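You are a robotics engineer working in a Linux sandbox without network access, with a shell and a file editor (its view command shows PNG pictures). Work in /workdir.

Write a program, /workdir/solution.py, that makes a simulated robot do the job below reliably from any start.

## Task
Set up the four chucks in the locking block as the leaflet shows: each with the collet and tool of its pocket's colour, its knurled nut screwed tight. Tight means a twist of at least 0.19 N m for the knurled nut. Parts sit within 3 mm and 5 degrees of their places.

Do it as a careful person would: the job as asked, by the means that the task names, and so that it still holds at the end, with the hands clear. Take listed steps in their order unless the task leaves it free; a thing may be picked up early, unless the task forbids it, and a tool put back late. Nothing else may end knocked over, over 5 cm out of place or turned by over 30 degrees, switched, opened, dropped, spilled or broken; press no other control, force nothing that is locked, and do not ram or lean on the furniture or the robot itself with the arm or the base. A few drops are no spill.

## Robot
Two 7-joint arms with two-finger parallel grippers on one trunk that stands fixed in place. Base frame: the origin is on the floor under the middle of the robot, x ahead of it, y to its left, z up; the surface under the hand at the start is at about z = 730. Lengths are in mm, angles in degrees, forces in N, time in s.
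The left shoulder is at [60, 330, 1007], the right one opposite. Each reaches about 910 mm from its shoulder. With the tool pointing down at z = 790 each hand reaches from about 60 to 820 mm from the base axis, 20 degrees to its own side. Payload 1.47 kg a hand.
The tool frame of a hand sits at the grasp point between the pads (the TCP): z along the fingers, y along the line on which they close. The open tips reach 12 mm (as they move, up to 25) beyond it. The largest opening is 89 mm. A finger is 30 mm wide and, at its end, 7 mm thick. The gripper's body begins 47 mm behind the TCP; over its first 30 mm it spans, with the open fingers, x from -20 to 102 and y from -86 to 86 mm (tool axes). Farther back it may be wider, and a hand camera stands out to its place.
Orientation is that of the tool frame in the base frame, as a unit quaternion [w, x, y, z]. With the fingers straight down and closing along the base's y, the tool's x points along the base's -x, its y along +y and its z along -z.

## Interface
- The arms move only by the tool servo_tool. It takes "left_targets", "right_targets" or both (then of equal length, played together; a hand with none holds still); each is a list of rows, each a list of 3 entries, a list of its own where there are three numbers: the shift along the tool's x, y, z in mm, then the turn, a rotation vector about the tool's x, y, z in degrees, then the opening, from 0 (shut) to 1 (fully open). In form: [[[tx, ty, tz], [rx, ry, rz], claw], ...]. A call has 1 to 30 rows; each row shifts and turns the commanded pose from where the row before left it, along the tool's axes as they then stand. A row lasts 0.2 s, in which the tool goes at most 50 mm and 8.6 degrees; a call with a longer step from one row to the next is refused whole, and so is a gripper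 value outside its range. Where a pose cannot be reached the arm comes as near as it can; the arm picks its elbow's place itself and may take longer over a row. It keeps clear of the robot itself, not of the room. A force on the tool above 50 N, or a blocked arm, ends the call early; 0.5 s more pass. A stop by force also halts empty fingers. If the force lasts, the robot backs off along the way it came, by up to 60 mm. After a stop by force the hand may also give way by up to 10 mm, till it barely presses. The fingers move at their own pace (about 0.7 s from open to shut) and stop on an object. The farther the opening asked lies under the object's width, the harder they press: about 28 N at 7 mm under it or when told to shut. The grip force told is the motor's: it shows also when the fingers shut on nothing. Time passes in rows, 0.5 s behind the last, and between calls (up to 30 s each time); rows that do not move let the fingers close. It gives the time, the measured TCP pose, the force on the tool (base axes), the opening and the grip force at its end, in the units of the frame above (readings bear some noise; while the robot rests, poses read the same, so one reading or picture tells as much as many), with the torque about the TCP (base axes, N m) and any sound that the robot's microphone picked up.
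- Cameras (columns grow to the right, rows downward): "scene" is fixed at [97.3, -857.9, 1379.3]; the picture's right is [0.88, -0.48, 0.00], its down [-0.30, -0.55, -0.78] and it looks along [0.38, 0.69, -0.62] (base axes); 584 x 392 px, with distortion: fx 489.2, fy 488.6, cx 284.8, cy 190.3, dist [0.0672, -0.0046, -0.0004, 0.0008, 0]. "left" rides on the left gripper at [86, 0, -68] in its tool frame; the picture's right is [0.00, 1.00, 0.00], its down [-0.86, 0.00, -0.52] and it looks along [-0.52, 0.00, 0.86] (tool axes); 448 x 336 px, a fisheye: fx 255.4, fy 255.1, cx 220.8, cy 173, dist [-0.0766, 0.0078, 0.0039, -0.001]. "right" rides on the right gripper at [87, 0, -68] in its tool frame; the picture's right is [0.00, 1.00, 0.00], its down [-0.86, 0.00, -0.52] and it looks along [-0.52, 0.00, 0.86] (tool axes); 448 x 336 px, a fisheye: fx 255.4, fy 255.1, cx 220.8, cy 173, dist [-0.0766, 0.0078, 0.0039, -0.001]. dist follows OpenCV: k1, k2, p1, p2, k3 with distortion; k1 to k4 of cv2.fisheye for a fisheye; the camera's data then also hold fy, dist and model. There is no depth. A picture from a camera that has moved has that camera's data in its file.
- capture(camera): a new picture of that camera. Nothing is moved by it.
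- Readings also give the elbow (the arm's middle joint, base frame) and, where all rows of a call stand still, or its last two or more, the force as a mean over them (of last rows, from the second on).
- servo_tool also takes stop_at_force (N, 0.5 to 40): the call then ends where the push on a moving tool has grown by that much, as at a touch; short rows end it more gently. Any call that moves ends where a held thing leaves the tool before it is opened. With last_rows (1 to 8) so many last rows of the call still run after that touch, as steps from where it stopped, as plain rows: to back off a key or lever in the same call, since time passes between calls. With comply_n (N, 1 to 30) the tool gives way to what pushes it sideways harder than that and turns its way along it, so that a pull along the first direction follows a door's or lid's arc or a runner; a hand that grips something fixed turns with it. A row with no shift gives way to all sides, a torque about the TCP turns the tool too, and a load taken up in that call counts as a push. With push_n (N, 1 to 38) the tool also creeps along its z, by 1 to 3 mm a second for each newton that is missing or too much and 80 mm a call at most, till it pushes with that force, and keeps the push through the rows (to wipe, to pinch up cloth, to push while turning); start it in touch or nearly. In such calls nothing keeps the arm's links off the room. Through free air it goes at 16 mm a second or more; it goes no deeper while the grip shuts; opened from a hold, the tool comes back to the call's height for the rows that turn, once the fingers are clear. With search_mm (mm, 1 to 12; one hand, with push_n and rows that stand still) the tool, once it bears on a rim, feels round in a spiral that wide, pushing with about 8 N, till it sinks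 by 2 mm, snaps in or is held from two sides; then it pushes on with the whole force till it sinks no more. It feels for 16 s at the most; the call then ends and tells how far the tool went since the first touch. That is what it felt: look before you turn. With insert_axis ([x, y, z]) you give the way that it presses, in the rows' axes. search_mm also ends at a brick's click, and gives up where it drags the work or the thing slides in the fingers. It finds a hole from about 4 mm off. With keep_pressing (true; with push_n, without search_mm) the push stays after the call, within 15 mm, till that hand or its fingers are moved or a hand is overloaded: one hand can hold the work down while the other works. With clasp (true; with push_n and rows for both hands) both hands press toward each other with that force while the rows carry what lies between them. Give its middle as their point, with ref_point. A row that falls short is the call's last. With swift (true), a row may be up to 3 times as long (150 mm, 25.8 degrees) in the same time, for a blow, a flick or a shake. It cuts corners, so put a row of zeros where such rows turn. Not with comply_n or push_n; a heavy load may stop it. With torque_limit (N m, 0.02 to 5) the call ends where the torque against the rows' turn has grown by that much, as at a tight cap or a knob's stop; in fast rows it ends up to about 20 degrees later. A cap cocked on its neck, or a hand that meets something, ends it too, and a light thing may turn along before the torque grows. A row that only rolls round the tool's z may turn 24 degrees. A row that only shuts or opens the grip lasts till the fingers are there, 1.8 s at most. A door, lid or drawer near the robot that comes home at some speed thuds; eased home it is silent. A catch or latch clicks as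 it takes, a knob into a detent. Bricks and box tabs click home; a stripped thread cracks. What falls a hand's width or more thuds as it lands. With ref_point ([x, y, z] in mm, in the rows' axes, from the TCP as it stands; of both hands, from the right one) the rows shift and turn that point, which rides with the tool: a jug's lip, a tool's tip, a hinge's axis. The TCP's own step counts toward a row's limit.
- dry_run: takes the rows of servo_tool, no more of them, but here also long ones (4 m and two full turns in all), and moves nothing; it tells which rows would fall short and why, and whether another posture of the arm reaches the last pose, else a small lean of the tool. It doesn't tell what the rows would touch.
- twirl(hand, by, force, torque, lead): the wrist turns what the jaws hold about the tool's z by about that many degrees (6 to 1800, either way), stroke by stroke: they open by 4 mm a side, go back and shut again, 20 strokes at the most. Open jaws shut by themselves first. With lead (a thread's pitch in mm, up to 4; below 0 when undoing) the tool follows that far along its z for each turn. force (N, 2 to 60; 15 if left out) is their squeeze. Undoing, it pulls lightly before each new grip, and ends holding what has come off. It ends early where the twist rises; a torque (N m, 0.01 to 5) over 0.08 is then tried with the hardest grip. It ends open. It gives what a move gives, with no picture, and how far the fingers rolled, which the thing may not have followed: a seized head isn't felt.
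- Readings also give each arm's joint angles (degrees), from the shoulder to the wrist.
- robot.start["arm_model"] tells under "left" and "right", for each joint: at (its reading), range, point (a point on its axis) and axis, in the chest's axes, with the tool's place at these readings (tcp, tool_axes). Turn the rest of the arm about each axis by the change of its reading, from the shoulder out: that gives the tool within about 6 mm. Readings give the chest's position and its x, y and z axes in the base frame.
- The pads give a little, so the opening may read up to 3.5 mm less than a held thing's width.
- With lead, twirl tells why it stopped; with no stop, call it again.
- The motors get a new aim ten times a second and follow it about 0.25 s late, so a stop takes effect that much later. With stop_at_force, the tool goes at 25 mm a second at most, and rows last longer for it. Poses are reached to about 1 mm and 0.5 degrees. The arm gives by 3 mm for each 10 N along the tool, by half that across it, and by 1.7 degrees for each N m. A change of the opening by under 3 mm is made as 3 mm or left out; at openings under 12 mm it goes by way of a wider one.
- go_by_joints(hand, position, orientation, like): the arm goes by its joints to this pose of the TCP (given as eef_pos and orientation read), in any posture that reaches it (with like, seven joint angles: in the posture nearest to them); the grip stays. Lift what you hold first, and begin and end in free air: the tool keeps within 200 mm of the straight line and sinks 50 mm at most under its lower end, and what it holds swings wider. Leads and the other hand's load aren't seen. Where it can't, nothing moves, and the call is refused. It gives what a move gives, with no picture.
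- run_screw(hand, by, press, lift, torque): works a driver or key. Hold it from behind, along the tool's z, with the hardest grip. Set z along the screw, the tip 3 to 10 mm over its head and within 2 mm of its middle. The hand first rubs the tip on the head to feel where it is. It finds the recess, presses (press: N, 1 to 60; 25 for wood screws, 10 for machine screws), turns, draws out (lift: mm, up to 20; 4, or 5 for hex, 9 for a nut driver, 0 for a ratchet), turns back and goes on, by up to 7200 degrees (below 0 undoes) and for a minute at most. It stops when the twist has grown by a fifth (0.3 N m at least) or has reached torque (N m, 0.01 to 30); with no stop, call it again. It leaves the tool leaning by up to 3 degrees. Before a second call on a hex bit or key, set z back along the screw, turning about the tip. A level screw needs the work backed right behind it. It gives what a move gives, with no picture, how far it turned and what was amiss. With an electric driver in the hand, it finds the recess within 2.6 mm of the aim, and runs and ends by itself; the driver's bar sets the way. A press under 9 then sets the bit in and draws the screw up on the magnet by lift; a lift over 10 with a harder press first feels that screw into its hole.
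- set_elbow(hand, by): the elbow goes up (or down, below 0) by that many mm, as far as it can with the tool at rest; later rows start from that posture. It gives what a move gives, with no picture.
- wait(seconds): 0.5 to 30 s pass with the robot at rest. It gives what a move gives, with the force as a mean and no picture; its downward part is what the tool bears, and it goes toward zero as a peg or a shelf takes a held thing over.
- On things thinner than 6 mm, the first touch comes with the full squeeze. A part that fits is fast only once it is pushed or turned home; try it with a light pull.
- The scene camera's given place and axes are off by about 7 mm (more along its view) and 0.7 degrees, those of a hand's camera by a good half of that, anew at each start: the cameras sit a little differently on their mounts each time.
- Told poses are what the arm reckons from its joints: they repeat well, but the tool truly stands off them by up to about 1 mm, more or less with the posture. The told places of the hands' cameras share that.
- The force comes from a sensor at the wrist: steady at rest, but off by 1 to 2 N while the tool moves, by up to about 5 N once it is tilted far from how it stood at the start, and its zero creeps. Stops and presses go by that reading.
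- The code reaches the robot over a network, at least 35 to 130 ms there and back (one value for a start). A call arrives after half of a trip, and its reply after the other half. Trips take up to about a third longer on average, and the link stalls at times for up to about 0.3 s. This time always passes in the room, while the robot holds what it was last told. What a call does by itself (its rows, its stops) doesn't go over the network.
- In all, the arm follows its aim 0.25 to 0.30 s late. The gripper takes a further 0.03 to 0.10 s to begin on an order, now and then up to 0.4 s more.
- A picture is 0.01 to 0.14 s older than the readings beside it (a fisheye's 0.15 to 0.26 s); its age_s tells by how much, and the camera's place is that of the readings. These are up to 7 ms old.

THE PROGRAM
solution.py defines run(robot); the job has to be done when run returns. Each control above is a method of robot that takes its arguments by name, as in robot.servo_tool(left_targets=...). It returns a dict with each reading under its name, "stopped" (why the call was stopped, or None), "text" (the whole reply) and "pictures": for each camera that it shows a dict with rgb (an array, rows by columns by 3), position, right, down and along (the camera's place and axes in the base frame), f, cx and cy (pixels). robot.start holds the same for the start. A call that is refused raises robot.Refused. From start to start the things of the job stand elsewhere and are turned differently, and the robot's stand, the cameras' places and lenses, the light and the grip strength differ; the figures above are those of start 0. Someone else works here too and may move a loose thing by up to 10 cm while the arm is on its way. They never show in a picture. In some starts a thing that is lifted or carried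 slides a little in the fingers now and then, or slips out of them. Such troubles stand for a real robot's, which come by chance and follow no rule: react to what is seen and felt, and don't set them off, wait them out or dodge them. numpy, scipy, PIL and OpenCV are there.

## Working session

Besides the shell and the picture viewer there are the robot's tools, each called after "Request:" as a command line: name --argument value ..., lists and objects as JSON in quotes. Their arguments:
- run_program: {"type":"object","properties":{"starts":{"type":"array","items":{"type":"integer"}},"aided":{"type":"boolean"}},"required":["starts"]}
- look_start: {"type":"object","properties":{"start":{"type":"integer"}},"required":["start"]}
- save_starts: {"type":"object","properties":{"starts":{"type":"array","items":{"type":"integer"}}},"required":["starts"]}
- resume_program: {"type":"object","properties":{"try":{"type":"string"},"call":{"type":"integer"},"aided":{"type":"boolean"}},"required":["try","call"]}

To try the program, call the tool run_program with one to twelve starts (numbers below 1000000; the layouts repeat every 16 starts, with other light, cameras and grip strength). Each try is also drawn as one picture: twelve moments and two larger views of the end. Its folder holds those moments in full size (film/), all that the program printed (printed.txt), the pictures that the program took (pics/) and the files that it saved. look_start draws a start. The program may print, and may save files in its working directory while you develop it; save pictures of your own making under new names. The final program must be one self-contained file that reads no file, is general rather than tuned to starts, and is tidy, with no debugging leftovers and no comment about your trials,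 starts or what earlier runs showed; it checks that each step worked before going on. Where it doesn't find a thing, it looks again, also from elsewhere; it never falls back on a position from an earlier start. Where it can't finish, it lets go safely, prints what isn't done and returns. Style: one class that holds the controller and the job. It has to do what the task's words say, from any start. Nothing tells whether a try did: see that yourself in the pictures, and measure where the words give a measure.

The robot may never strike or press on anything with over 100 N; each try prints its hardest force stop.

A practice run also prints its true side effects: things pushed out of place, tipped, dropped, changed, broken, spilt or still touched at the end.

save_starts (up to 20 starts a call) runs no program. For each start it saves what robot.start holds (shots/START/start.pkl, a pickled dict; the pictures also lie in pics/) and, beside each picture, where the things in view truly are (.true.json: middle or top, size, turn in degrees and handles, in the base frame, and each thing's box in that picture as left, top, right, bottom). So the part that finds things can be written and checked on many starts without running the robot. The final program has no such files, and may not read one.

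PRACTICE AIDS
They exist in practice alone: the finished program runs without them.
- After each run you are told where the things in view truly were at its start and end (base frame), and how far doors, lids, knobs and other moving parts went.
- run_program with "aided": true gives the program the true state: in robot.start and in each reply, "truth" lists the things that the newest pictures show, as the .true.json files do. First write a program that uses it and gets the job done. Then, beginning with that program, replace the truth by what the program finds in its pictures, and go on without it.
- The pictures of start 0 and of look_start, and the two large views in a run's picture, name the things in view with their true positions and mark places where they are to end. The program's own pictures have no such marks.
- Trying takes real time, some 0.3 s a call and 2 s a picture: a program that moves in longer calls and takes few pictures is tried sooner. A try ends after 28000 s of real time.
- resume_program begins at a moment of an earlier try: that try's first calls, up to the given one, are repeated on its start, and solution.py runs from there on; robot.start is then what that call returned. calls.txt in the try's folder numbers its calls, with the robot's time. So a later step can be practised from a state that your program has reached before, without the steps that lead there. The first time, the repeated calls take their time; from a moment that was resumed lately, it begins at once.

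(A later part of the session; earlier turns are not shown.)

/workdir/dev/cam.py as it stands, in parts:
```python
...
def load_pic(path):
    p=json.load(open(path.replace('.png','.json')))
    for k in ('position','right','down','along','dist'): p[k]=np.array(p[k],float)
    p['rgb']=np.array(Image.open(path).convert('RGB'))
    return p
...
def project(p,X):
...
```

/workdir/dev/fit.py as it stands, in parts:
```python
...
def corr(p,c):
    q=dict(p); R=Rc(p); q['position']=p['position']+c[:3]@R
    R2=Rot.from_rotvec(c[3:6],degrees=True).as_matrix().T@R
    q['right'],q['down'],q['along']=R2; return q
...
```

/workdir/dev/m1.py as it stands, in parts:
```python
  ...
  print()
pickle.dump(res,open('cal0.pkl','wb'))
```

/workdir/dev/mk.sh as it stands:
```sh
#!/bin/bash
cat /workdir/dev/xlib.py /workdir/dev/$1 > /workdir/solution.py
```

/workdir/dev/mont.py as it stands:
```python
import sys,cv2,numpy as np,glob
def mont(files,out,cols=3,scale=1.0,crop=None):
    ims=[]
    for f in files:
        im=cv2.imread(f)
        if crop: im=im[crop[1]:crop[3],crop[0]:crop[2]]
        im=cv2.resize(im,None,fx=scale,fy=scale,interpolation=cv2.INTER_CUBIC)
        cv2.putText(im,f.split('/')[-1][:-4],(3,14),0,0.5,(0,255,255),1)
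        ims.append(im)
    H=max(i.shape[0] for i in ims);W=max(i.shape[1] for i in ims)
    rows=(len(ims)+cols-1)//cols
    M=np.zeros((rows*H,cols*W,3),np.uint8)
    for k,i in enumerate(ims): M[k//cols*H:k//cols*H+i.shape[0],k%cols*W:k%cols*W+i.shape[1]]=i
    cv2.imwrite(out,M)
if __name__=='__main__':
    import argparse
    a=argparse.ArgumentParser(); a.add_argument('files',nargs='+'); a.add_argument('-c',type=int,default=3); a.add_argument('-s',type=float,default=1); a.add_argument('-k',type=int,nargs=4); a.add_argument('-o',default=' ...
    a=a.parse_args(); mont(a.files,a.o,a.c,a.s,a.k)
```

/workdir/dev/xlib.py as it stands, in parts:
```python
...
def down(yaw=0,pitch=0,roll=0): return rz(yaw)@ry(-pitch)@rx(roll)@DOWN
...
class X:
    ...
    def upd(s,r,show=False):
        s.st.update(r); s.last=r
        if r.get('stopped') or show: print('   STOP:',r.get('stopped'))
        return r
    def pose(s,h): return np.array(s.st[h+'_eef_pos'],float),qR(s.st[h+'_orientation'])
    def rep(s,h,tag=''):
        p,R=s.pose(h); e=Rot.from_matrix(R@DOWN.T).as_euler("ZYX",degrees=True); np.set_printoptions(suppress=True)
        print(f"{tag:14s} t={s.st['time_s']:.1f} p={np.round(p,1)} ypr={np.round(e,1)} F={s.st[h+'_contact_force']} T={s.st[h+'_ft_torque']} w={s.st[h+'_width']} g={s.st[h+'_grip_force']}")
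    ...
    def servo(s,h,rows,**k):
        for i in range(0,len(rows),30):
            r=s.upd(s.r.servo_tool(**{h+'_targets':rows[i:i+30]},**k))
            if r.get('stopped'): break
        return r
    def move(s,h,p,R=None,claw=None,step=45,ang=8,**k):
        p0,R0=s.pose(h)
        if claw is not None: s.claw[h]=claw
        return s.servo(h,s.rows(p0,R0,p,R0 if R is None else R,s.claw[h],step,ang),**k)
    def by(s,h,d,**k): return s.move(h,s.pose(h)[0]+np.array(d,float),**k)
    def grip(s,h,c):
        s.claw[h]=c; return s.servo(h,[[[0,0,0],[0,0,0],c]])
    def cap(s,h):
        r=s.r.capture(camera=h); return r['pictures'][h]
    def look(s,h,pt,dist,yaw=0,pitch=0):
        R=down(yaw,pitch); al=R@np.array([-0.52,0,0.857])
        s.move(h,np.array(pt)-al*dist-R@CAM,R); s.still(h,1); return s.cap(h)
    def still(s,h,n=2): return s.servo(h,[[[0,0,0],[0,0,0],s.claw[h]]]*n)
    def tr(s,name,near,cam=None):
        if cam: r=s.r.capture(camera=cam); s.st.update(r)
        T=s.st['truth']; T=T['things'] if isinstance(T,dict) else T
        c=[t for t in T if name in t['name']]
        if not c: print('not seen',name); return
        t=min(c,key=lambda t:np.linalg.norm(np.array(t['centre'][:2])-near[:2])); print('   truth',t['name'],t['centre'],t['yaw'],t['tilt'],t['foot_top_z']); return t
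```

Request:
run_program --starts '[0]' --aided true

```text
start 0: the program ran to its end; ended at 79 s after 60 calls; force stops 0; side effects: none; picture: runs/006_start0/film.png
truly, at the start (base frame, mm): collet chuck middle [378.0, 18.0, 788.0], turned -18.0 degrees; red collet middle [304.0, 209.0, 759.0], turned 66.0 degrees; twist drill middle [529.0, -375.0, 788.0], turned -90.0 degrees; collet chuck middle [306.0, 266.0, 788.0], turned 93.0 degrees; yellow collet middle [387.0, -202.0, 759.0], turned 56.0 degrees; reamer middle [529.0, -425.0, 789.0], turned -90.0 degrees; collet chuck middle [320.0, -81.0, 788.0], turned 142.0 degrees; green collet middle [373.0, 130.0, 759.0], turned -14.0 degrees; edge finder middle [529.0, -325.0, 781.0], turned -90.0 degrees; collet chuck middle [591.0, 55.0, 788.0], turned 125.0 degrees; blue collet middle [601.0, 140.0, 759.0], turned 23.0 degrees; spot drill middle [529.0, -275.0, 783.0], turned -90.0 degrees; knurled nut middle [330.0, -189.0, 753.0], turned 13.0 degrees; knurled nut middle [591.0, -179.0, 753.0], turned -54.0 degrees; knurled nut middle [321.0, -466.0, 753.0], turned -29.0 degrees; knurled nut middle [450.0, -269.0, 753.0], turned 124.0 degrees
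truly, at the end (base frame, mm): collet chuck middle [490.0, 42.0, 800.0], turned 1.0 degrees; red collet middle [490.0, 42.0, 841.0], turned -23.0 degrees; twist drill middle [529.0, -375.0, 788.0], turned -90.0 degrees; collet chuck middle [306.0, 266.0, 788.0], turned 93.0 degrees; yellow collet middle [387.0, -202.0, 759.0], turned 56.0 degrees; reamer middle [529.0, -425.0, 789.0], turned -90.0 degrees; collet chuck middle [320.0, -81.0, 788.0], turned 142.0 degrees; green collet middle [373.0, 130.0, 759.0], turned -14.0 degrees; edge finder middle [529.0, -325.0, 781.0], turned -90.0 degrees; collet chuck middle [591.0, 55.0, 788.0], turned 125.0 degrees; blue collet middle [601.0, 140.0, 759.0], turned 23.0 degrees; spot drill middle [529.0, -275.0, 783.0], turned -90.0 degrees; knurled nut middle [330.0, -189.0, 753.0], turned 13.0 degrees; knurled nut middle [591.0, -179.0, 753.0], turned -54.0 degrees; knurled nut middle [321.0, -466.0, 753.0], turned -29.0 degrees; knurled nut middle [450.0, -269.0, 753.0], turned 124.0 degrees
1 [931.0, 1023.0]
               t=37.9 p=[488.6  43.1 900. ] ypr=[-179.9    0.1   -0.1] F=[0.2, -0.2, -4.0] T=[0.01, 0.01, 0.01] w=31.9 g=27.9
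   STOP: stopped in row 2 (left hand): the force on the tool changed by as much as was asked; the commanded pose now lies on the row's line, as far along as the tool got
in             t=40.9 p=[489.8  42.8 853.5] ypr=[179.7   0.    0.3] F=[-0.2, 0.3, -2.7] T=[0.03, -0.03, 0.01] w=31.9 g=27.9
time_s: 40.9
left_eef_pos: [489.8, 42.8, 853.5]
left_orientation: [0.003, 1.0, -0.003, 0.0]
left_contact_force: [-0.2, 0.3, -2.7]
left_ft_torque: [0.03, -0.03, 0.01]
left_width: 31.9
left_grip_force: 
   truth collet chuck [490.0, 42.0, 800.0] 1.0 0 [754.0, 846.0]
open           t=42.2 p=[489.9  42.6 853.7] ypr=[179.7   0.    0.3] F=[-0.1, 0.2, 0.2] T=[-0.03, -0.02, 0.0] w=53.5 g=0.0
   truth collet chuck [490.0, 42.0, 800.0] 1.0 0 [754.0, 846.0]
               t=49.6 p=[304.  209.5 789.9] ypr=[-90.    0.2  -0.1] F=[0.3, 0.7, -0.1] T=[-0.1, 0.04, 0.0] w=44.7 g=0.1
grip           t=50.9 p=[303.9 209.4 790.1] ypr=[-90.1   0.2  -0. ] F=[0.0, 0.6, 0.2] T=[-0.06, 0.01, 0.0] w=23.1 g=27.9
lift           t=53.1 p=[304.5 209.4 960. ] ypr=[-90.1   0.2  -0. ] F=[0.1, 0.6, -1.0] T=[-0.1, 0.02, 0.0] w=23.1 g=28.2
   truth red collet [305.0, 209.0, 929.0] 67.0 0 [912.0, 946.0]
show           t=57.1 p=[ 589.6   59.1 1028.8] ypr=[-164.8    0.     0. ] F=[0.2, 0.5, -0.9] T=[-0.07, 0.03, 0.0] w=23.1 g=28.4
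               t=61.7 p=[ 533.9   45.4 1033.5] ypr=[ 15.  -58.9   0.4] F=[-0.6, -0.2, 2.3] T=[-0.13, 0.17, 0.0] w=88.8 g=0.1
   truth red collet [590.0, 59.0, 998.0] -9.0 0 [981.0, 1015.0]
show           t=66.0 p=[ 590.2   60.1 1030.4] ypr=[105.2   0.    0. ] F=[-0.2, 0.1, -0.8] T=[-0.02, -0.04, 0.01] w=23.1 g=27.8
   truth red collet [590.0, 60.0, 999.0] -98.0 0 [982.0, 1016.0]
               t=72.3 p=[489.1  42.2 895.5] ypr=[-179.8    0.1    0.1] F=[-0.3, -0.1, -0.4] T=[0.0, -0.07, 0.01] w=23.1 g=28.0
   STOP: stopped in row 2 (left hand): the force on the tool changed by as much as was asked; the commanded pose now lies on the row's line, as far along as the tool got
in             t=74.4 p=[489.6  42.7 871.8] ypr=[-179.7    0.2    0.2] F=[-0.1, 0.5, 0.4] T=[-0.1, -0.06, 0.0] w=23.1 g=27.1
   truth red collet [490.0, 42.0, 841.0] -23.0 0 [824.0, 858.0]
open           t=75.6 p=[489.6  42.7 871.8] ypr=[-179.7    0.2    0.2] F=[0.0, 0.2, -0.1] T=[-0.02, -0.02, 0.0] w=53.5 g=0.0
   truth red collet [490.0, 42.0, 841.0] -23.0 0 [824.0, 858.0]
```

```bash
cd /workdir/runs/006*; cut -c1-150 printed.txt | head -24 ; python3 ../../dev/mont.py $(ls pics/*.png | tail -n +4) -c 4 -s 1
```

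```text
               t=4.1 p=[378.   18.2 999.7] ypr=[90.2 -0.2 -0.1] F=[0.4, 0.3, 0.3] T=[-0.04, 0.06, 0.01] w=88.8 g=0.1
still          t=5.0 p=[377.9  18.5 999.6] ypr=[90.2 -0.2 -0.1] F=[0.3, 0.0, 0.1] T=[0.0, 0.03, 0.01] w=88.8 g=0.0
still          t=5.9 p=[377.9  18.5 999.6] ypr=[90.2 -0.2 -0.1] F=[0.1, 0.3, 0.5] T=[-0.03, 0.02, 0.0] w=88.8 g=0.0
still          t=6.8 p=[377.9  18.5 999.6] ypr=[90.2 -0.2 -0.1] F=[0.1, 0.3, 0.2] T=[-0.04, 0.01, 0.0] w=88.8 g=0.0
+0.5y          t=7.6 p=[378.1  17.  999.5] ypr=[90.  -0.2 -0.1] F=[0.3, 0.3, 0.2] T=[-0.04, 0.04, 0.0] w=88.8 g=0.0
+0.5y          t=8.5 p=[378.1  17.1 999.6] ypr=[90.2 -0.2 -0.1] F=[0.2, 0.4, 0.0] T=[-0.06, 0.03, 0.0] w=88.8 g=0.0
+0.5y          t=9.4 p=[378.1  17.1 999.6] ypr=[90.2 -0.2 -0.1] F=[0.1, 0.4, 0.3] T=[-0.05, 0.02, 0.0] w=88.8 g=0.0
+0.5y          t=10.3 p=[377.6  16.1 999.7] ypr=[90.  -0.2 -0.1] F=[0.3, 0.5, 0.3] T=[-0.06, 0.04, 0.01] w=88.8 g=0.1
               t=13.8 p=[379.1  18.6 900.3] ypr=[162.2  -0.1   0.2] F=[0.8, 0.5, -0.4] T=[-0.05, 0.07, 0.01] w=52.7 g=0.1
               t=15.2 p=[377.3  17.5 841.6] ypr=[162.1   0.    0.2] F=[0.0, 0.1, 0.3] T=[-0.02, -0.02, 0.0] w=52.7 g=0.0
grip           t=16.7 p=[377.2  17.7 841.8] ypr=[161.5   0.    0.2] F=[0.1, 0.1, 0.4] T=[-0.02, -0.07, 0.0] w=31.9 g=27.7
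lift           t=18.7 p=[376.9  17.4 991.2] ypr=[161.5   0.    0.2] F=[0.2, 0.5, -5.1] T=[-0.08, 0.03, 0.0] w=31.9 g=28.1
   truth collet chuck [377.0, 17.0, 938.0] -18.0 0 [891.0, 984.0]
show           t=21.6 p=[ 589.6   60.6 1030.1] ypr=[-179.9    0.    -0.1] F=[-0.1, 0.1, -4.6] T=[-0.01, -0.01, 0.01] w=31.9 g=27.4
               t=27.6 p=[ 524.5   42.9 1018.7] ypr=[ 15.4 -58.9  -0.4] F=[-0.5, -0.3, 2.2] T=[-0.13, 0.16, 0.0] w=88.8 g=0.0
   truth collet chuck [590.0, 61.0, 977.0] 1.0 1 [930.0, 1023.0]
show           t=31.5 p=[ 589.8   60.  1030.6] ypr=[105.1  -0.2  -0. ] F=[0.2, 0.2, -4.2] T=[-0.02, 0.02, 0.01] w=31.9 g=27.9
   truth collet chuck [591.0, 60.0, 977.0] -74.0 1 [931.0, 1023.0]
               t=37.9 p=[488.6  43.1 900. ] ypr=[-179.9    0.1   -0.1] F=[0.2, -0.2, -4.0] T=[0.01, 0.01, 0.01] w=31.9 g=27.9
   STOP: stopped in row 2 (left hand): the force on the tool changed by as much as was asked; the commanded pose now lies on the row's line, as far al
in             t=40.9 p=[489.8  42.8 853.5] ypr=[179.7   0.    0.3] F=[-0.2, 0.3, -2.7] T=[0.03, -0.03, 0.01] w=31.9 g=27.9
time_s: 40.9
left_eef_pos: [489.8, 42.8, 853.5]
left_orientation: [0.003, 1.0, -0.003, 0.0]
```

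View /workdir/dev/t.png

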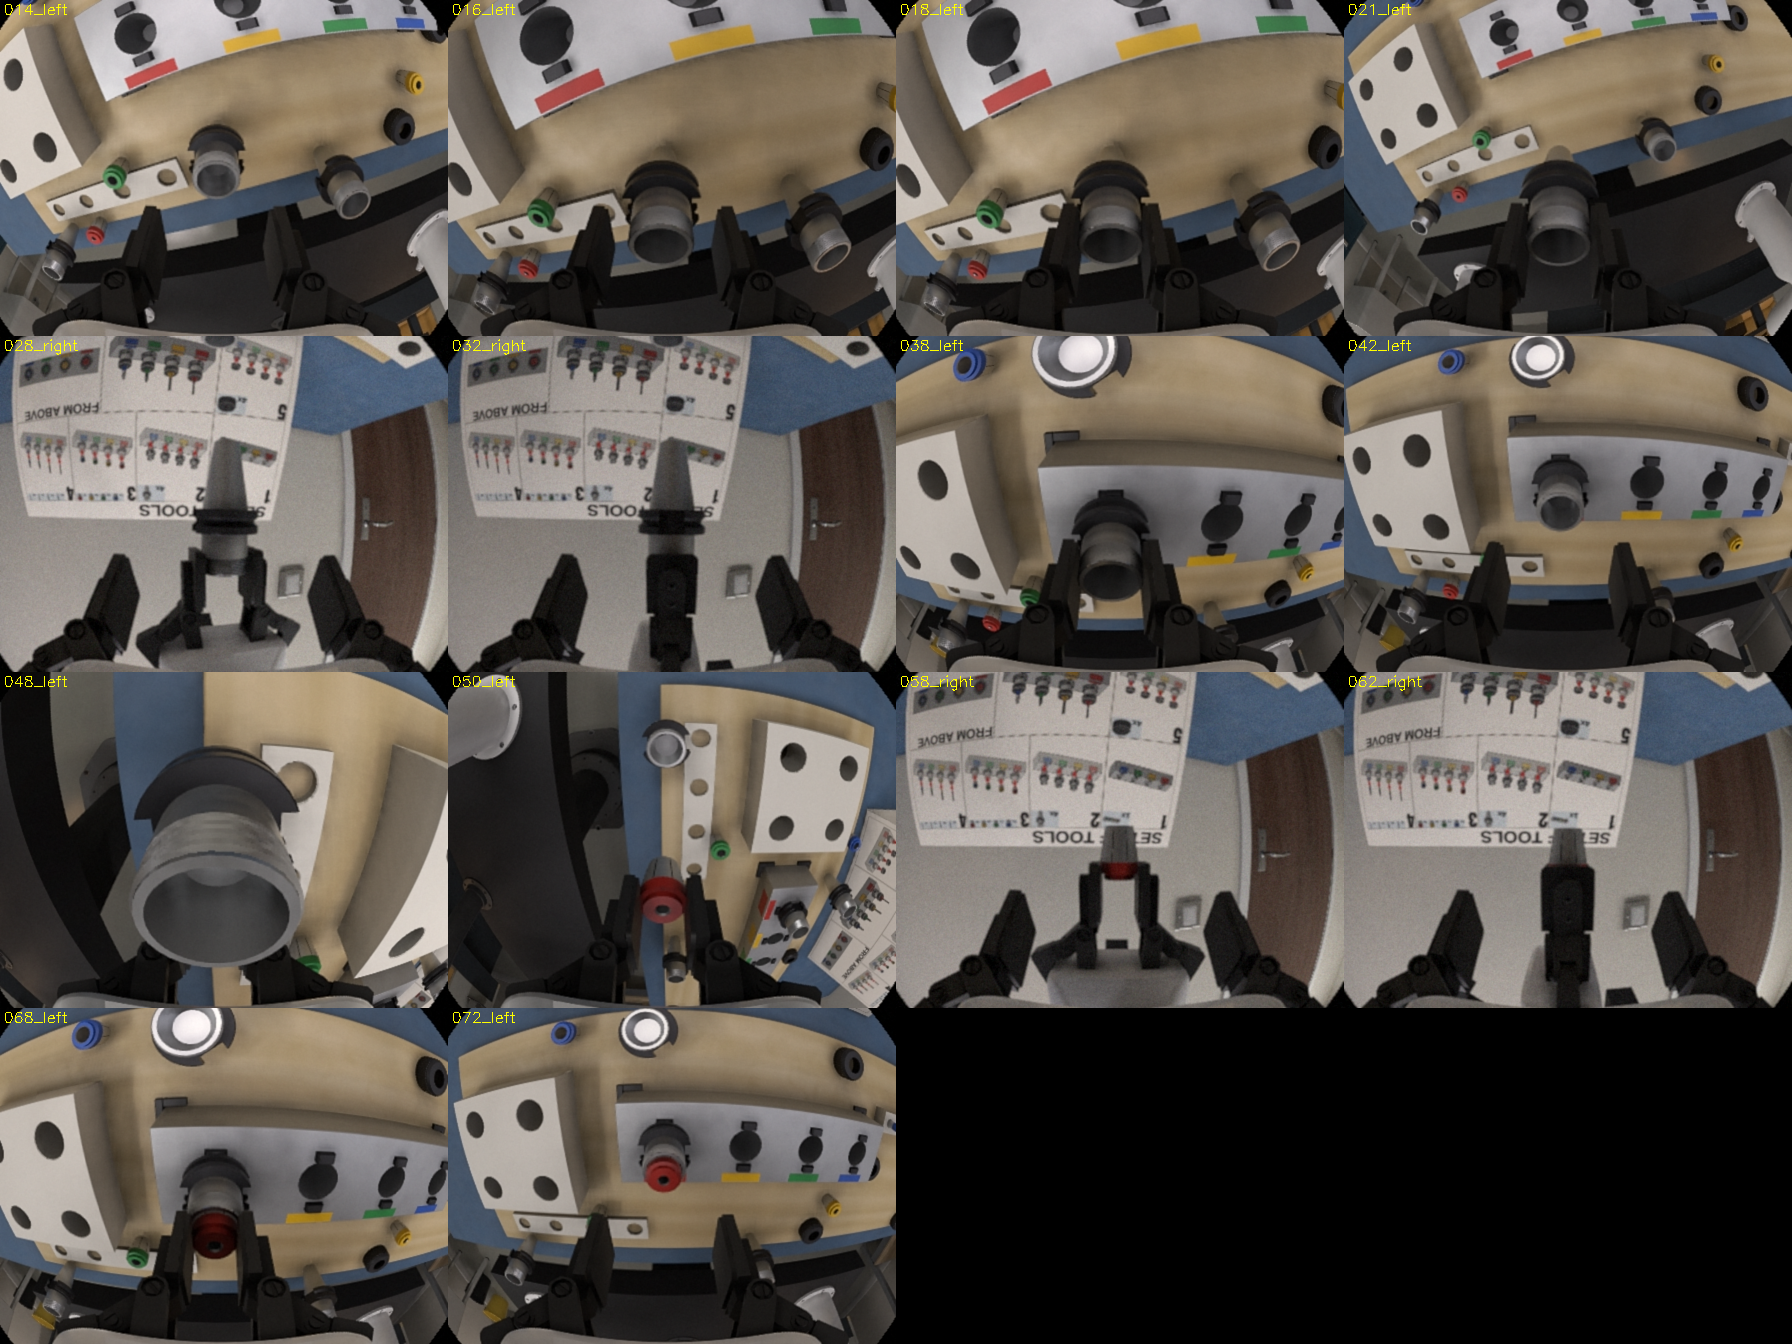

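```bash
cd /workdir/dev; cat > m2.py <<'E'
from fit import *
cal=pickle.load(open('cal0.pkl','rb'))
def side(p,c,W,z0,z1,res=0.125):
    d=np.array(c[:2])-p['position'][:2]; d/=np.linalg.norm(d); e=np.array([d[1],-d[0],0])
    u=np.arange(-W,W,res); z=np.arange(z1,z0,-res)
    X=np.array(c)+u[None,:,None]*e+z[:,None,None]*np.array([0,0,1.])
    uv=project(p,X).astype(np.float32); im=cv2.remap(p['rgb'],uv[...,0],uv[...,1],cv2.INTER_CUBIC)
    im=(255*(im/255.)**0.6).astype(np.uint8)
    for k in range(int(np.ceil(z0/5))*5,int(z1),5):
        y=int((z1-k)/res); cv2.line(im,(0,y),(25 if k%10==0 else 10,y),(255,255,0),1)
        if k%10==0: cv2.putText(im,str(k),(26,y+4),0,0.4,(255,255,0),1)
    for k in range(-W,W,5):
        x=int((k+W)/res); cv2.line(im,(x,0),(x,20 if k%10==0 else 8),(255,255,0),1)
    return im
if __name__=='__main__':
    L=lambda n:corr(load_pic(glob.glob(f'../runs/006*/pics/{n}_right.png')[0]),cal['right'])
    ims=[side(L('028'),[590,61,930.5],30,-10,100),side(L('032'),[590.5,60,931],30,-10,100),side(L('058'),[590,59,981],30,-10,100),side(L('062'),[590,60,982],30,-10,100)]
    cv2.imwrite('t.png',np.hstack(ims)[:,:,::-1])
E
python3 m2.py
```

```text
(no output)
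```

View /workdir/dev/t.png

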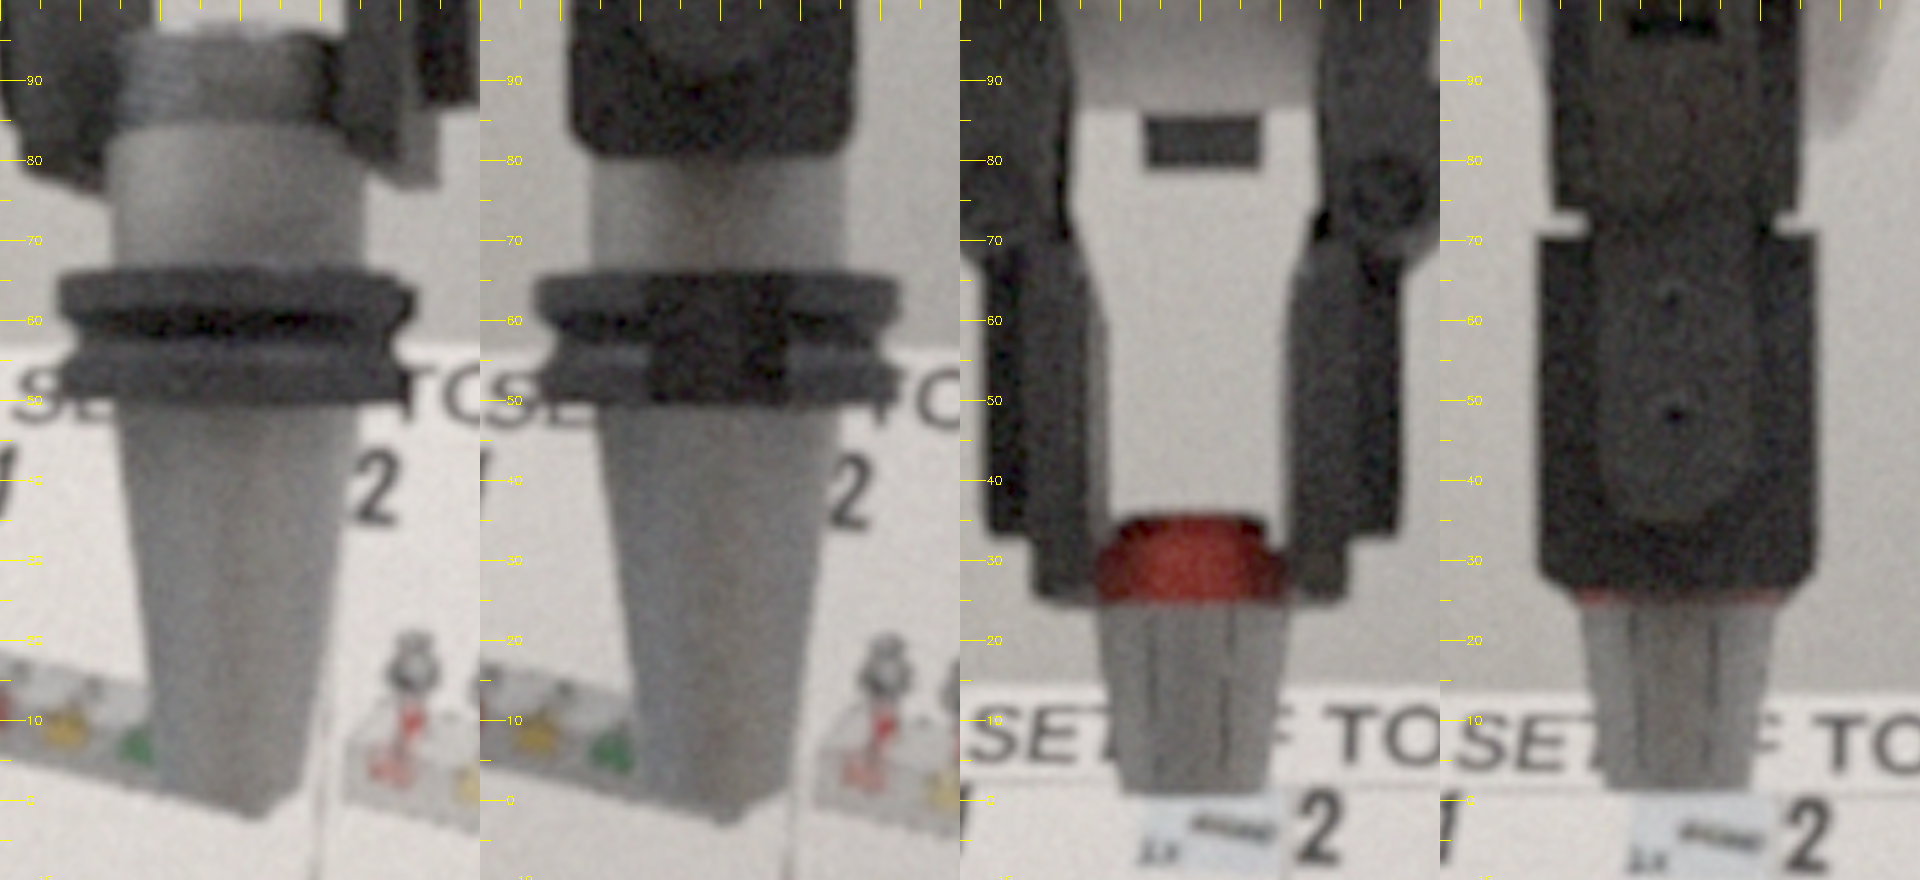

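```bash
cd /workdir
cat > dev/e4.py <<'E'
def run(robot):
    x=X(robot); h='right'; P=[489.3,-32.5]
    x.move('left',[330,400,1050],down(0))
    x.move(h,[320,-81,950],down(-128),claw=0.6)
    x.move(h,[320,-81,841],down(-128),step=20); x.grip(h,0); x.by(h,[0,0,100],step=25)
    x.move(h,P+[950],down(-180)); x.move(h,P+[880],down(-180)); x.rep(h)
    x.move(h,P+[830],down(-180),stop_at_force=10); x.rep(h,'in')
    x.grip(h,0.6); x.by(h,[0,0,60]); x.cap(h); x.tr('chuck',P)
    x.move(h,[387,-202,920],down(-90),claw=0.5); x.move(h,[387,-202,787],down(-90),step=30); x.grip(h,0); x.rep(h,'grip')
    x.by(h,[0,0,140],step=30)
    x.move(h,P+[930],down(-180)); x.move(h,P+[890],down(-180)); 
    x.move(h,P+[840],down(-180),stop_at_force=6); x.rep(h,'in')
    x.grip(h,0.6); x.by(h,[0,0,60]); x.cap(h); x.tr('yellow',P)
    x.move(h,[529,-425,940],down(-90),claw=0.3); x.move(h,[529,-425,825],down(-90),step=30); x.rep(h); x.cap(h); x.grip(h,0); x.rep(h,'grip')
    x.by(h,[0,0,150],step=25); x.cap(h); x.rep(h); x.tr('reamer',P)
    x.move(h,P+[960],down(-180)); x.move(h,P+[942],down(-180)); x.still(h); x.rep(h); x.cap(h); x.tr('reamer',P)
    x.move('left',[400,200,1000],down(0,20))
    x.look('left',P+[855],170,-30,30)
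    x.move(h,P+[870],down(-180),stop_at_force=5); x.rep(h,'in'); x.cap('left');  x.tr('reamer',P)
E
dev/mk.sh e4.py
```

```text
(no output)
```

Request:
run_program --starts '[0]' --aided true

```text
start 0: the program ran to its end; ended at 57 s after 37 calls; force stops 0; side effects: tool yellow is still touched; picture: runs/007_start0/film.png
truly, at the start (base frame, mm): collet chuck middle [378.0, 18.0, 788.0], turned -18.0 degrees; red collet middle [304.0, 209.0, 759.0], turned 66.0 degrees; twist drill middle [529.0, -375.0, 788.0], turned -90.0 degrees; collet chuck middle [306.0, 266.0, 788.0], turned 93.0 degrees; yellow collet middle [387.0, -202.0, 759.0], turned 56.0 degrees; reamer middle [529.0, -425.0, 789.0], turned -90.0 degrees; collet chuck middle [320.0, -81.0, 788.0], turned 142.0 degrees; green collet middle [373.0, 130.0, 759.0], turned -14.0 degrees; edge finder middle [529.0, -325.0, 781.0], turned -90.0 degrees; collet chuck middle [591.0, 55.0, 788.0], turned 125.0 degrees; blue collet middle [601.0, 140.0, 759.0], turned 23.0 degrees; spot drill middle [529.0, -275.0, 783.0], turned -90.0 degrees; knurled nut middle [330.0, -189.0, 753.0], turned 13.0 degrees; knurled nut middle [591.0, -179.0, 753.0], turned -54.0 degrees; knurled nut middle [321.0, -466.0, 753.0], turned -29.0 degrees; knurled nut middle [450.0, -269.0, 753.0], turned 124.0 degrees
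truly, at the end (base frame, mm): collet chuck middle [378.0, 18.0, 788.0], turned -18.0 degrees; red collet middle [304.0, 209.0, 759.0], turned 66.0 degrees; twist drill middle [529.0, -375.0, 788.0], turned -90.0 degrees; collet chuck middle [306.0, 266.0, 788.0], turned 93.0 degrees; yellow collet middle [490.0, -33.0, 835.0], turned -30.0 degrees; reamer middle [491.0, -37.0, 900.0], turned -180.0 degrees; collet chuck middle [489.0, -33.0, 794.0], turned 89.0 degrees; green collet middle [373.0, 130.0, 759.0], turned -14.0 degrees; edge finder middle [529.0, -325.0, 781.0], turned -90.0 degrees; collet chuck middle [591.0, 55.0, 788.0], turned 125.0 degrees; blue collet middle [601.0, 140.0, 759.0], turned 23.0 degrees; spot drill middle [529.0, -275.0, 783.0], turned -90.0 degrees; knurled nut middle [330.0, -189.0, 753.0], turned 13.0 degrees; knurled nut middle [591.0, -179.0, 753.0], turned -54.0 degrees; knurled nut middle [321.0, -466.0, 753.0], turned -29.0 degrees; knurled nut middle [450.0, -269.0, 753.0], turned 124.0 degrees
               t=14.6 p=[489.2 -32.8 879.9] ypr=[179.8   0.3  -0.1] F=[0.3, -0.1, -4.2] T=[0.02, 0.06, 0.0] w=31.9 g=27.9
   STOP: stopped in row 2 (right hand): the force on the tool changed by as much as was asked; the commanded pose now lies on the row's line, as far along as the tool got
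in             t=17.1 p=[488.9 -31.9 846.8] ypr=[179.8   0.    0.1] F=[-0.4, -0.3, -2.6] T=[-0.02, 0.02, 0.01] w=31.9 g=27.8
   truth collet chuck [489.0, -33.0, 794.0] 90.0 0 [748.0, 840.0]
grip           t=25.2 p=[ 387.6 -201.9  786.9] ypr=[-90.    0.   -0.2] F=[-0.1, 0.2, 0.0] T=[-0.05, 0.01, -0.01] w=24.4 g=27.9
   STOP: stopped in row 2 (right hand): the force on the tool changed by as much as was asked; the commanded pose now lies on the row's line, as far along as the tool got
in             t=33.0 p=[488.8 -32.5 865.4] ypr=[-179.9    0.    -0.1] F=[0.0, -0.3, 0.6] T=[-0.02, -0.01, 0.0] w=24.4 g=27.9
   truth yellow collet [490.0, -33.0, 835.0] -30.0 0 [818.0, 852.0]
               t=40.6 p=[ 529.7 -424.7  825. ] ypr=[-89.8  -0.2   0.1] F=[0.1, 0.2, -0.2] T=[-0.05, 0.0, 0.0] w=26.9 g=0.0
grip           t=42.6 p=[ 528.8 -424.7  824.9] ypr=[-89.8  -0.2   0.2] F=[1.0, 0.5, 0.0] T=[-0.05, -0.05, 0.0] w=8.0 g=28.2
               t=44.5 p=[ 529.2 -424.7  974.1] ypr=[-89.8  -0.3  -0. ] F=[0.4, 0.8, -0.6] T=[-0.11, 0.07, 0.0] w=8.0 g=27.6
   truth reamer [529.0, -426.0, 938.0] -90.0 0 [891.0, 985.0]
               t=49.7 p=[488.8 -32.4 942.8] ypr=[-179.5    0.2    0.3] F=[0.0, 0.2, -0.4] T=[-0.04, -0.01, 0.01] w=8.0 g=27.7
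   truth reamer [489.0, -34.0, 907.0] -180.0 1 [860.0, 954.0]
   STOP: stopped in row 1 (right hand): the force on the tool changed by as much as was asked (hand on the other arm); the commanded pose now lies on the row's line, as far along as the tool got
in             t=56.6 p=[490.9 -36.6 936. ] ypr=[-179.5    0.    -1. ] F=[0.1, 0.1, -0.3] T=[-0.04, 0.02, 0.0] w=8.0 g=28.1
   truth reamer [491.0, -37.0, 900.0] -180.0 1 [853.0, 947.0]
```

```bash
cd /workdir/runs/007*; tail -3 calls.txt; python3 ../../dev/mont.py $(ls pics/*.png | tail -n +4) -c 4 -s 1
```

```text
35 55.3 s capture
36 56.6 s servo_tool
37 56.8 s capture
```

View /workdir/dev/t.png

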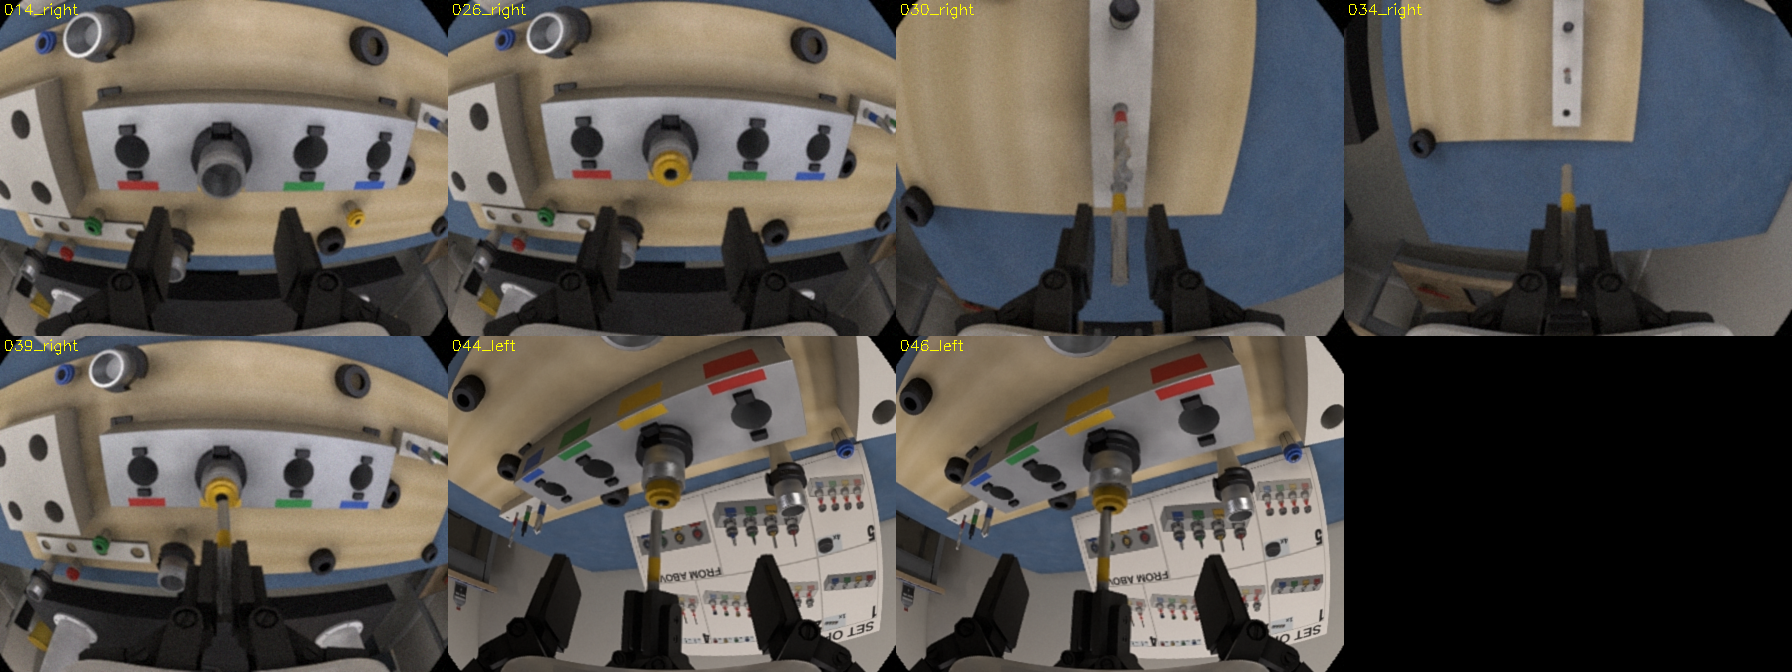

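```bash
cd /workdir; cat >> dev/xlib.py <<'E'
    def exact(s,h,p,R,n=2):
        for i in range(n): s.move(h,p,R)
E
sed -i "s/print('   STOP:',r.get('stopped'))/print('   STOP:',str(r.get('stopped'))[:110])/" dev/xlib.py
cat > dev/e5.py <<'E'
def run(robot):
    x=X(robot); h='right'; P=np.array([489.4,-31.6,0]); x.claw[h]=0; R=down(-180)
    for d in ((0,0),(1.5,0),(0,-1.5),(-2.5,0),(0,3.5)):
        q=P+[d[0],d[1],0]
        x.exact(h,q+[0,0,940],R); x.rep(h,str(d)); x.tr('reamer',P,h)
        x.move(h,q+[0,0,920],R,stop_at_force=4,step=2); x.rep(h,'in')
        if x.last['stopped']:
            r=x.servo(h,[[[0,0,0],[0,0,0],0]]*3,push_n=8,search_mm=5); x.rep(h,'search'); print(r['text'][:300] if d[0]==1.5 else '', [ (k,v) for k,v in r.items() if not k.startswith(('left','right','chest','text','truth','pict'))])
        x.move(h,x.pose(h)[0]*[1,1,0]+[0,0,941],step=10)
    x.exact(h,P+[0,0,940],R)
    x.move(h,P+[0,0,860],R,stop_at_force=5,step=4); x.rep(h,'in'); x.tr('reamer',P,h)
E
dev/mk.sh e5.py; sed -n 29,33p runs/007*/calls.txt
```

```text
29 48.6 s servo_tool
30 49.7 s servo_tool
31 49.8 s capture
32 52.4 s servo_tool
33 54.3 s servo_tool
```

Request:
resume_program --try "runs/007_start0" --call 31 --aided true

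```text
start 0: the program ran to its end; ended at 112 s after 31 calls; force stops 0; side effects: tool yellow is still touched; picture: runs/008_start0/film.png
truly, at the start (base frame, mm): collet chuck middle [378.0, 18.0, 788.0], turned -18.0 degrees; red collet middle [304.0, 209.0, 759.0], turned 66.0 degrees; twist drill middle [529.0, -375.0, 788.0], turned -90.0 degrees; collet chuck middle [306.0, 266.0, 788.0], turned 93.0 degrees; yellow collet middle [387.0, -202.0, 759.0], turned 56.0 degrees; reamer middle [529.0, -425.0, 789.0], turned -90.0 degrees; collet chuck middle [320.0, -81.0, 788.0], turned 142.0 degrees; green collet middle [373.0, 130.0, 759.0], turned -14.0 degrees; edge finder middle [529.0, -325.0, 781.0], turned -90.0 degrees; collet chuck middle [591.0, 55.0, 788.0], turned 125.0 degrees; blue collet middle [601.0, 140.0, 759.0], turned 23.0 degrees; spot drill middle [529.0, -275.0, 783.0], turned -90.0 degrees; knurled nut middle [330.0, -189.0, 753.0], turned 13.0 degrees; knurled nut middle [591.0, -179.0, 753.0], turned -54.0 degrees; knurled nut middle [321.0, -466.0, 753.0], turned -29.0 degrees; knurled nut middle [450.0, -269.0, 753.0], turned 124.0 degrees
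truly, at the end (base frame, mm): collet chuck middle [378.0, 18.0, 788.0], turned -18.0 degrees; red collet middle [304.0, 209.0, 759.0], turned 66.0 degrees; twist drill middle [529.0, -375.0, 788.0], turned -90.0 degrees; collet chuck middle [306.0, 266.0, 788.0], turned 93.0 degrees; yellow collet middle [490.0, -33.0, 835.0], turned -30.0 degrees; reamer middle [487.0, -32.0, 894.0], turned -169.0 degrees; collet chuck middle [489.0, -33.0, 794.0], turned 89.0 degrees; green collet middle [373.0, 130.0, 759.0], turned -14.0 degrees; edge finder middle [529.0, -325.0, 781.0], turned -90.0 degrees; collet chuck middle [591.0, 55.0, 788.0], turned 125.0 degrees; blue collet middle [601.0, 140.0, 759.0], turned 23.0 degrees; spot drill middle [529.0, -275.0, 783.0], turned -90.0 degrees; knurled nut middle [330.0, -189.0, 753.0], turned 13.0 degrees; knurled nut middle [591.0, -179.0, 753.0], turned -54.0 degrees; knurled nut middle [321.0, -466.0, 753.0], turned -29.0 degrees; knurled nut middle [450.0, -269.0, 753.0], turned 124.0 degrees
.0 g=27.8
   truth reamer [492.0, -32.0, 904.0] 180.0 0 [857.0, 951.0]
in             t=60.5 p=[489.9 -32.  920.1] ypr=[179.9   0.2   0.1] F=[0.1, 0.2, -0.1] T=[-0.03, 0.03, 0.0] w=8.0 g=28.4
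(0, -1.5)      t=63.5 p=[489.5 -33.1 940.5] ypr=[179.9   0.3   0.1] F=[0.1, 0.2, -0.5] T=[-0.03, 0.02, -0.01] w=8.0 g=27.7
   truth reamer [490.0, -34.0, 904.0] 180.0 0 [857.0, 951.0]
in             t=66.5 p=[489.8 -32.6 919.6] ypr=[179.9  -0.2  -0.2] F=[0.1, 0.2, -0.4] T=[-0.04, 0.02, 0.0] w=8.0 g=27.5
(-2.5, 0)      t=69.5 p=[486.2 -32.  940.6] ypr=[-179.5   -0.2   -0.2] F=[0.2, 0.4, -0.5] T=[-0.06, 0.02, 0.0] w=8.0 g=27.7
   truth reamer [486.0, -33.0, 904.0] -180.0 0 [857.0, 951.0]
   STOP: stopped in row 6 (right hand): the force on the tool changed by as much as was asked; the commanded pose now l
in             t=71.4 p=[487.2 -32.  935.1] ypr=[-179.9   -0.1   -0.2] F=[0.0, 0.2, 0.4] T=[-0.08, 0.01, 0.0] w=8.0 g=27.8
search         t=88.7 p=[488.1 -37.3 933.4] ypr=[-179.9    0.6   -0.5] F=[1.7, 1.8, 8.1] T=[0.05, -0.11, -0.02] w=8.0 g=28.0
 [('stopped', None), ('time_s', 88.7), ('the right tool went since the first touch', [0.5, -5.9, -1.6])]
(0, 3.5)       t=91.4 p=[489.5 -28.2 940.3] ypr=[-180.     0.2    0.1] F=[0.0, 0.2, -0.4] T=[-0.03, 0.01, 0.0] w=8.0 g=27.6
   truth reamer [488.0, -29.0, 906.0] -177.0 6 [859.0, 953.0]
   STOP: stopped in row 7 (right hand): the force on the tool changed by as much as was asked; the commanded pose now l
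in             t=93.6 p=[489.8 -28.1 933.4] ypr=[-179.9    0.2    0.1] F=[0.2, 0.3, 0.7] T=[-0.01, -0.03, 0.0] w=8.0 g=28.2
   STOP: stopped in row 3 (right hand): it sank and bears again, or is held from two sides; the commanded pose is now t
search         t=106.9 p=[485.5 -29.8 920. ] ypr=[179.8  -0.7  -0.1] F=[-0.1, 0.4, 0.9] T=[-0.09, 0.04, 0.01] w=8.0 g=27.9
 [('stopped', 'stopped in row 3 (right hand): it sank and bears again, or is held from two sides; the commanded pose is now the measured one'), ('time_s', 106.9), ('the right tool went since the first touch', [-4.8, -1.8, -13.2]), ('stopped in row 3 (right hand)', 'it sank and bears again, or is held from two sides; the commanded pose is now the measured one')]
   STOP: stopped in row 5 (right hand): the force on the tool changed by as much as was asked; the commanded pose now l
in             t=111.7 p=[489.1 -31.6 928. ] ypr=[-179.7   -0.1   -0.2] F=[-0.1, 0.4, 0.6] T=[-0.09, 0.0, 0.0] w=8.0 g=27.8
   truth reamer [487.0, -32.0, 894.0] -169.0 13 [848.0, 941.0]
```

```bash
cd /workdir; cat > dev/e6.py <<'E'
def ex(r): print('   ',[ (k,v) for k,v in r.items() if not k.startswith(('left','right','chest','text','truth','pict','time'))])
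def run(robot):
    x=X(robot); h='right'; P=np.array([489.4,-31.8,0]); x.claw[h]=0; R=down(-180)
    x.exact(h,P+[0,0,940],R)
    x.move(h,P+[0,0,870],R,stop_at_force=4,step=4); x.rep(h,'in'); x.tr('reamer',P,h)
    x.grip(h,0.3); x.by(h,[0,0,70]); x.tr('reamer',P,h)
    x.move(h,[450,-269,950],down(-45),claw=0.75); x.exact(h,[450,-269,850],down(-45)); x.cap(h); x.move(h,[450,-269,773],down(-45),step=20); x.grip(h,0); x.rep(h,'grip')
    x.by(h,[0,0,190],step=30); x.tr('nut',[450,-269],h); x.rep(h)
    x.move(h,P+[0,0,960],down(-90)); x.exact(h,P+[0,0,940],down(-90))
    x.move(h,P+[0,0,850],down(-90),stop_at_force=4,step=4); x.rep(h,'on'); x.tr('nut',P,h)
    for i in range(3):
        r=x.upd(robot.twirl(hand=h,by=1080,force=20,torque=0.3,lead=1.5)); x.rep(h,'twirl'); ex(r); x.tr('nut',P,h)
        if r['stopped']: break
    x.claw[h]=0.7
    x.by(h,[0,0,70]); x.tr('nut',P,h); x.tr('reamer',P); x.tr('yellow',P); x.tr('chuck',P)
E
dev/mk.sh e6.py
```

```text
(no output)
```

Request:
resume_program --try "runs/007_start0" --call 31 --aided true

```text
start 0: the program ran to its end; ended at 112 s after 24 calls; force stops 0; side effects: none; picture: runs/009_start0/film.png
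truly, at the start (base frame, mm): collet chuck middle [378.0, 18.0, 788.0], turned -18.0 degrees; red collet middle [304.0, 209.0, 759.0], turned 66.0 degrees; twist drill middle [529.0, -375.0, 788.0], turned -90.0 degrees; collet chuck middle [306.0, 266.0, 788.0], turned 93.0 degrees; yellow collet middle [387.0, -202.0, 759.0], turned 56.0 degrees; reamer middle [529.0, -425.0, 789.0], turned -90.0 degrees; collet chuck middle [320.0, -81.0, 788.0], turned 142.0 degrees; green collet middle [373.0, 130.0, 759.0], turned -14.0 degrees; edge finder middle [529.0, -325.0, 781.0], turned -90.0 degrees; collet chuck middle [591.0, 55.0, 788.0], turned 125.0 degrees; blue collet middle [601.0, 140.0, 759.0], turned 23.0 degrees; spot drill middle [529.0, -275.0, 783.0], turned -90.0 degrees; knurled nut middle [330.0, -189.0, 753.0], turned 13.0 degrees; knurled nut middle [591.0, -179.0, 753.0], turned -54.0 degrees; knurled nut middle [321.0, -466.0, 753.0], turned -29.0 degrees; knurled nut middle [450.0, -269.0, 753.0], turned 124.0 degrees
truly, at the end (base frame, mm): collet chuck middle [378.0, 18.0, 788.0], turned -18.0 degrees; red collet middle [304.0, 209.0, 759.0], turned 66.0 degrees; twist drill middle [529.0, -375.0, 788.0], turned -90.0 degrees; collet chuck middle [306.0, 266.0, 788.0], turned 93.0 degrees; yellow collet middle [489.0, -33.0, 835.0], turned -31.0 degrees; reamer middle [489.0, -33.0, 865.0], turned -174.0 degrees; collet chuck middle [489.0, -33.0, 794.0], turned 89.0 degrees; green collet middle [373.0, 130.0, 759.0], turned -14.0 degrees; edge finder middle [529.0, -325.0, 781.0], turned -90.0 degrees; collet chuck middle [591.0, 55.0, 788.0], turned 125.0 degrees; blue collet middle [601.0, 140.0, 759.0], turned 23.0 degrees;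 spot drill middle [529.0, -275.0, 783.0], turned -90.0 degrees; knurled nut middle [330.0, -189.0, 753.0], turned 13.0 degrees; knurled nut middle [591.0, -179.0, 753.0], turned -54.0 degrees; knurled nut middle [321.0, -466.0, 753.0], turned -29.0 degrees; knurled nut middle [398.0, -267.0, 753.0], turned 128.0 degrees
   STOP: stopped in row 12 (right hand): the force on the tool changed by as much as was asked; the commanded pose now 
in             t=54.7 p=[489.8 -31.7 901.2] ypr=[179.9  -0.2   0.1] F=[0.1, 0.2, 0.4] T=[-0.09, 0.02, 0.0] w=8.0 g=27.8
   truth reamer [490.0, -33.0, 865.0] 180.0 1 [818.0, 912.0]
   truth reamer [489.0, -33.0, 865.0] 180.0 0 [818.0, 912.0]
grip           t=66.2 p=[ 449.4 -269.9  772.7] ypr=[-44.7  -0.1   0. ] F=[0.0, 0.5, -0.3] T=[-0.07, 0.0, 0.0] w=0.0 g=22.7
   truth knurled nut [398.0, -267.0, 753.0] 128.0 0 [742.0, 764.0]
               t=68.3 p=[ 450.5 -269.8  963. ] ypr=[-44.7  -0.1   0.1] F=[0.2, 0.6, 0.2] T=[-0.1, 0.02, 0.0] w=0.0 g=22.7
   STOP: stopped in row 3 (right hand): the force on the tool changed by as much as was asked; the commanded pose now l
on             t=73.4 p=[489.9 -30.6 936.8] ypr=[-89.8   0.2  -0.1] F=[0.0, 0.3, 0.7] T=[-0.05, 0.02, 0.01] w=0.0 g=22.4
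   truth knurled nut [591.0, -179.0, 753.0] -54.0 0 [742.0, 764.0]
   STOP: it turns too hard, or the strokes slip, at about 0.04 N m
twirl          t=109.6 p=[489.3 -31.4 936.8] ypr=[-135.    -0.     0.4] F=[0.2, 0.4, 0.1] T=[-0.08, 0.03, 0.0] w=12.8 g=0.0
    [('stopped', 'it turns too hard, or the strokes slip, at about 0.04 N m'), ('fingers rolled', 253.0), ('strokes', 4)]
   truth knurled nut [591.0, -179.0, 753.0] -54.0 0 [742.0, 764.0]
   truth knurled nut [591.0, -179.0, 753.0] -54.0 0 [742.0, 764.0]
   truth reamer [489.0, -33.0, 865.0] -174.0 0 [818.0, 912.0]
   truth yellow collet [489.0, -33.0, 835.0] -31.0 0 [818.0, 852.0]
   truth collet chuck [489.0, -33.0, 794.0] 89.0 0 [748.0, 840.0]
```

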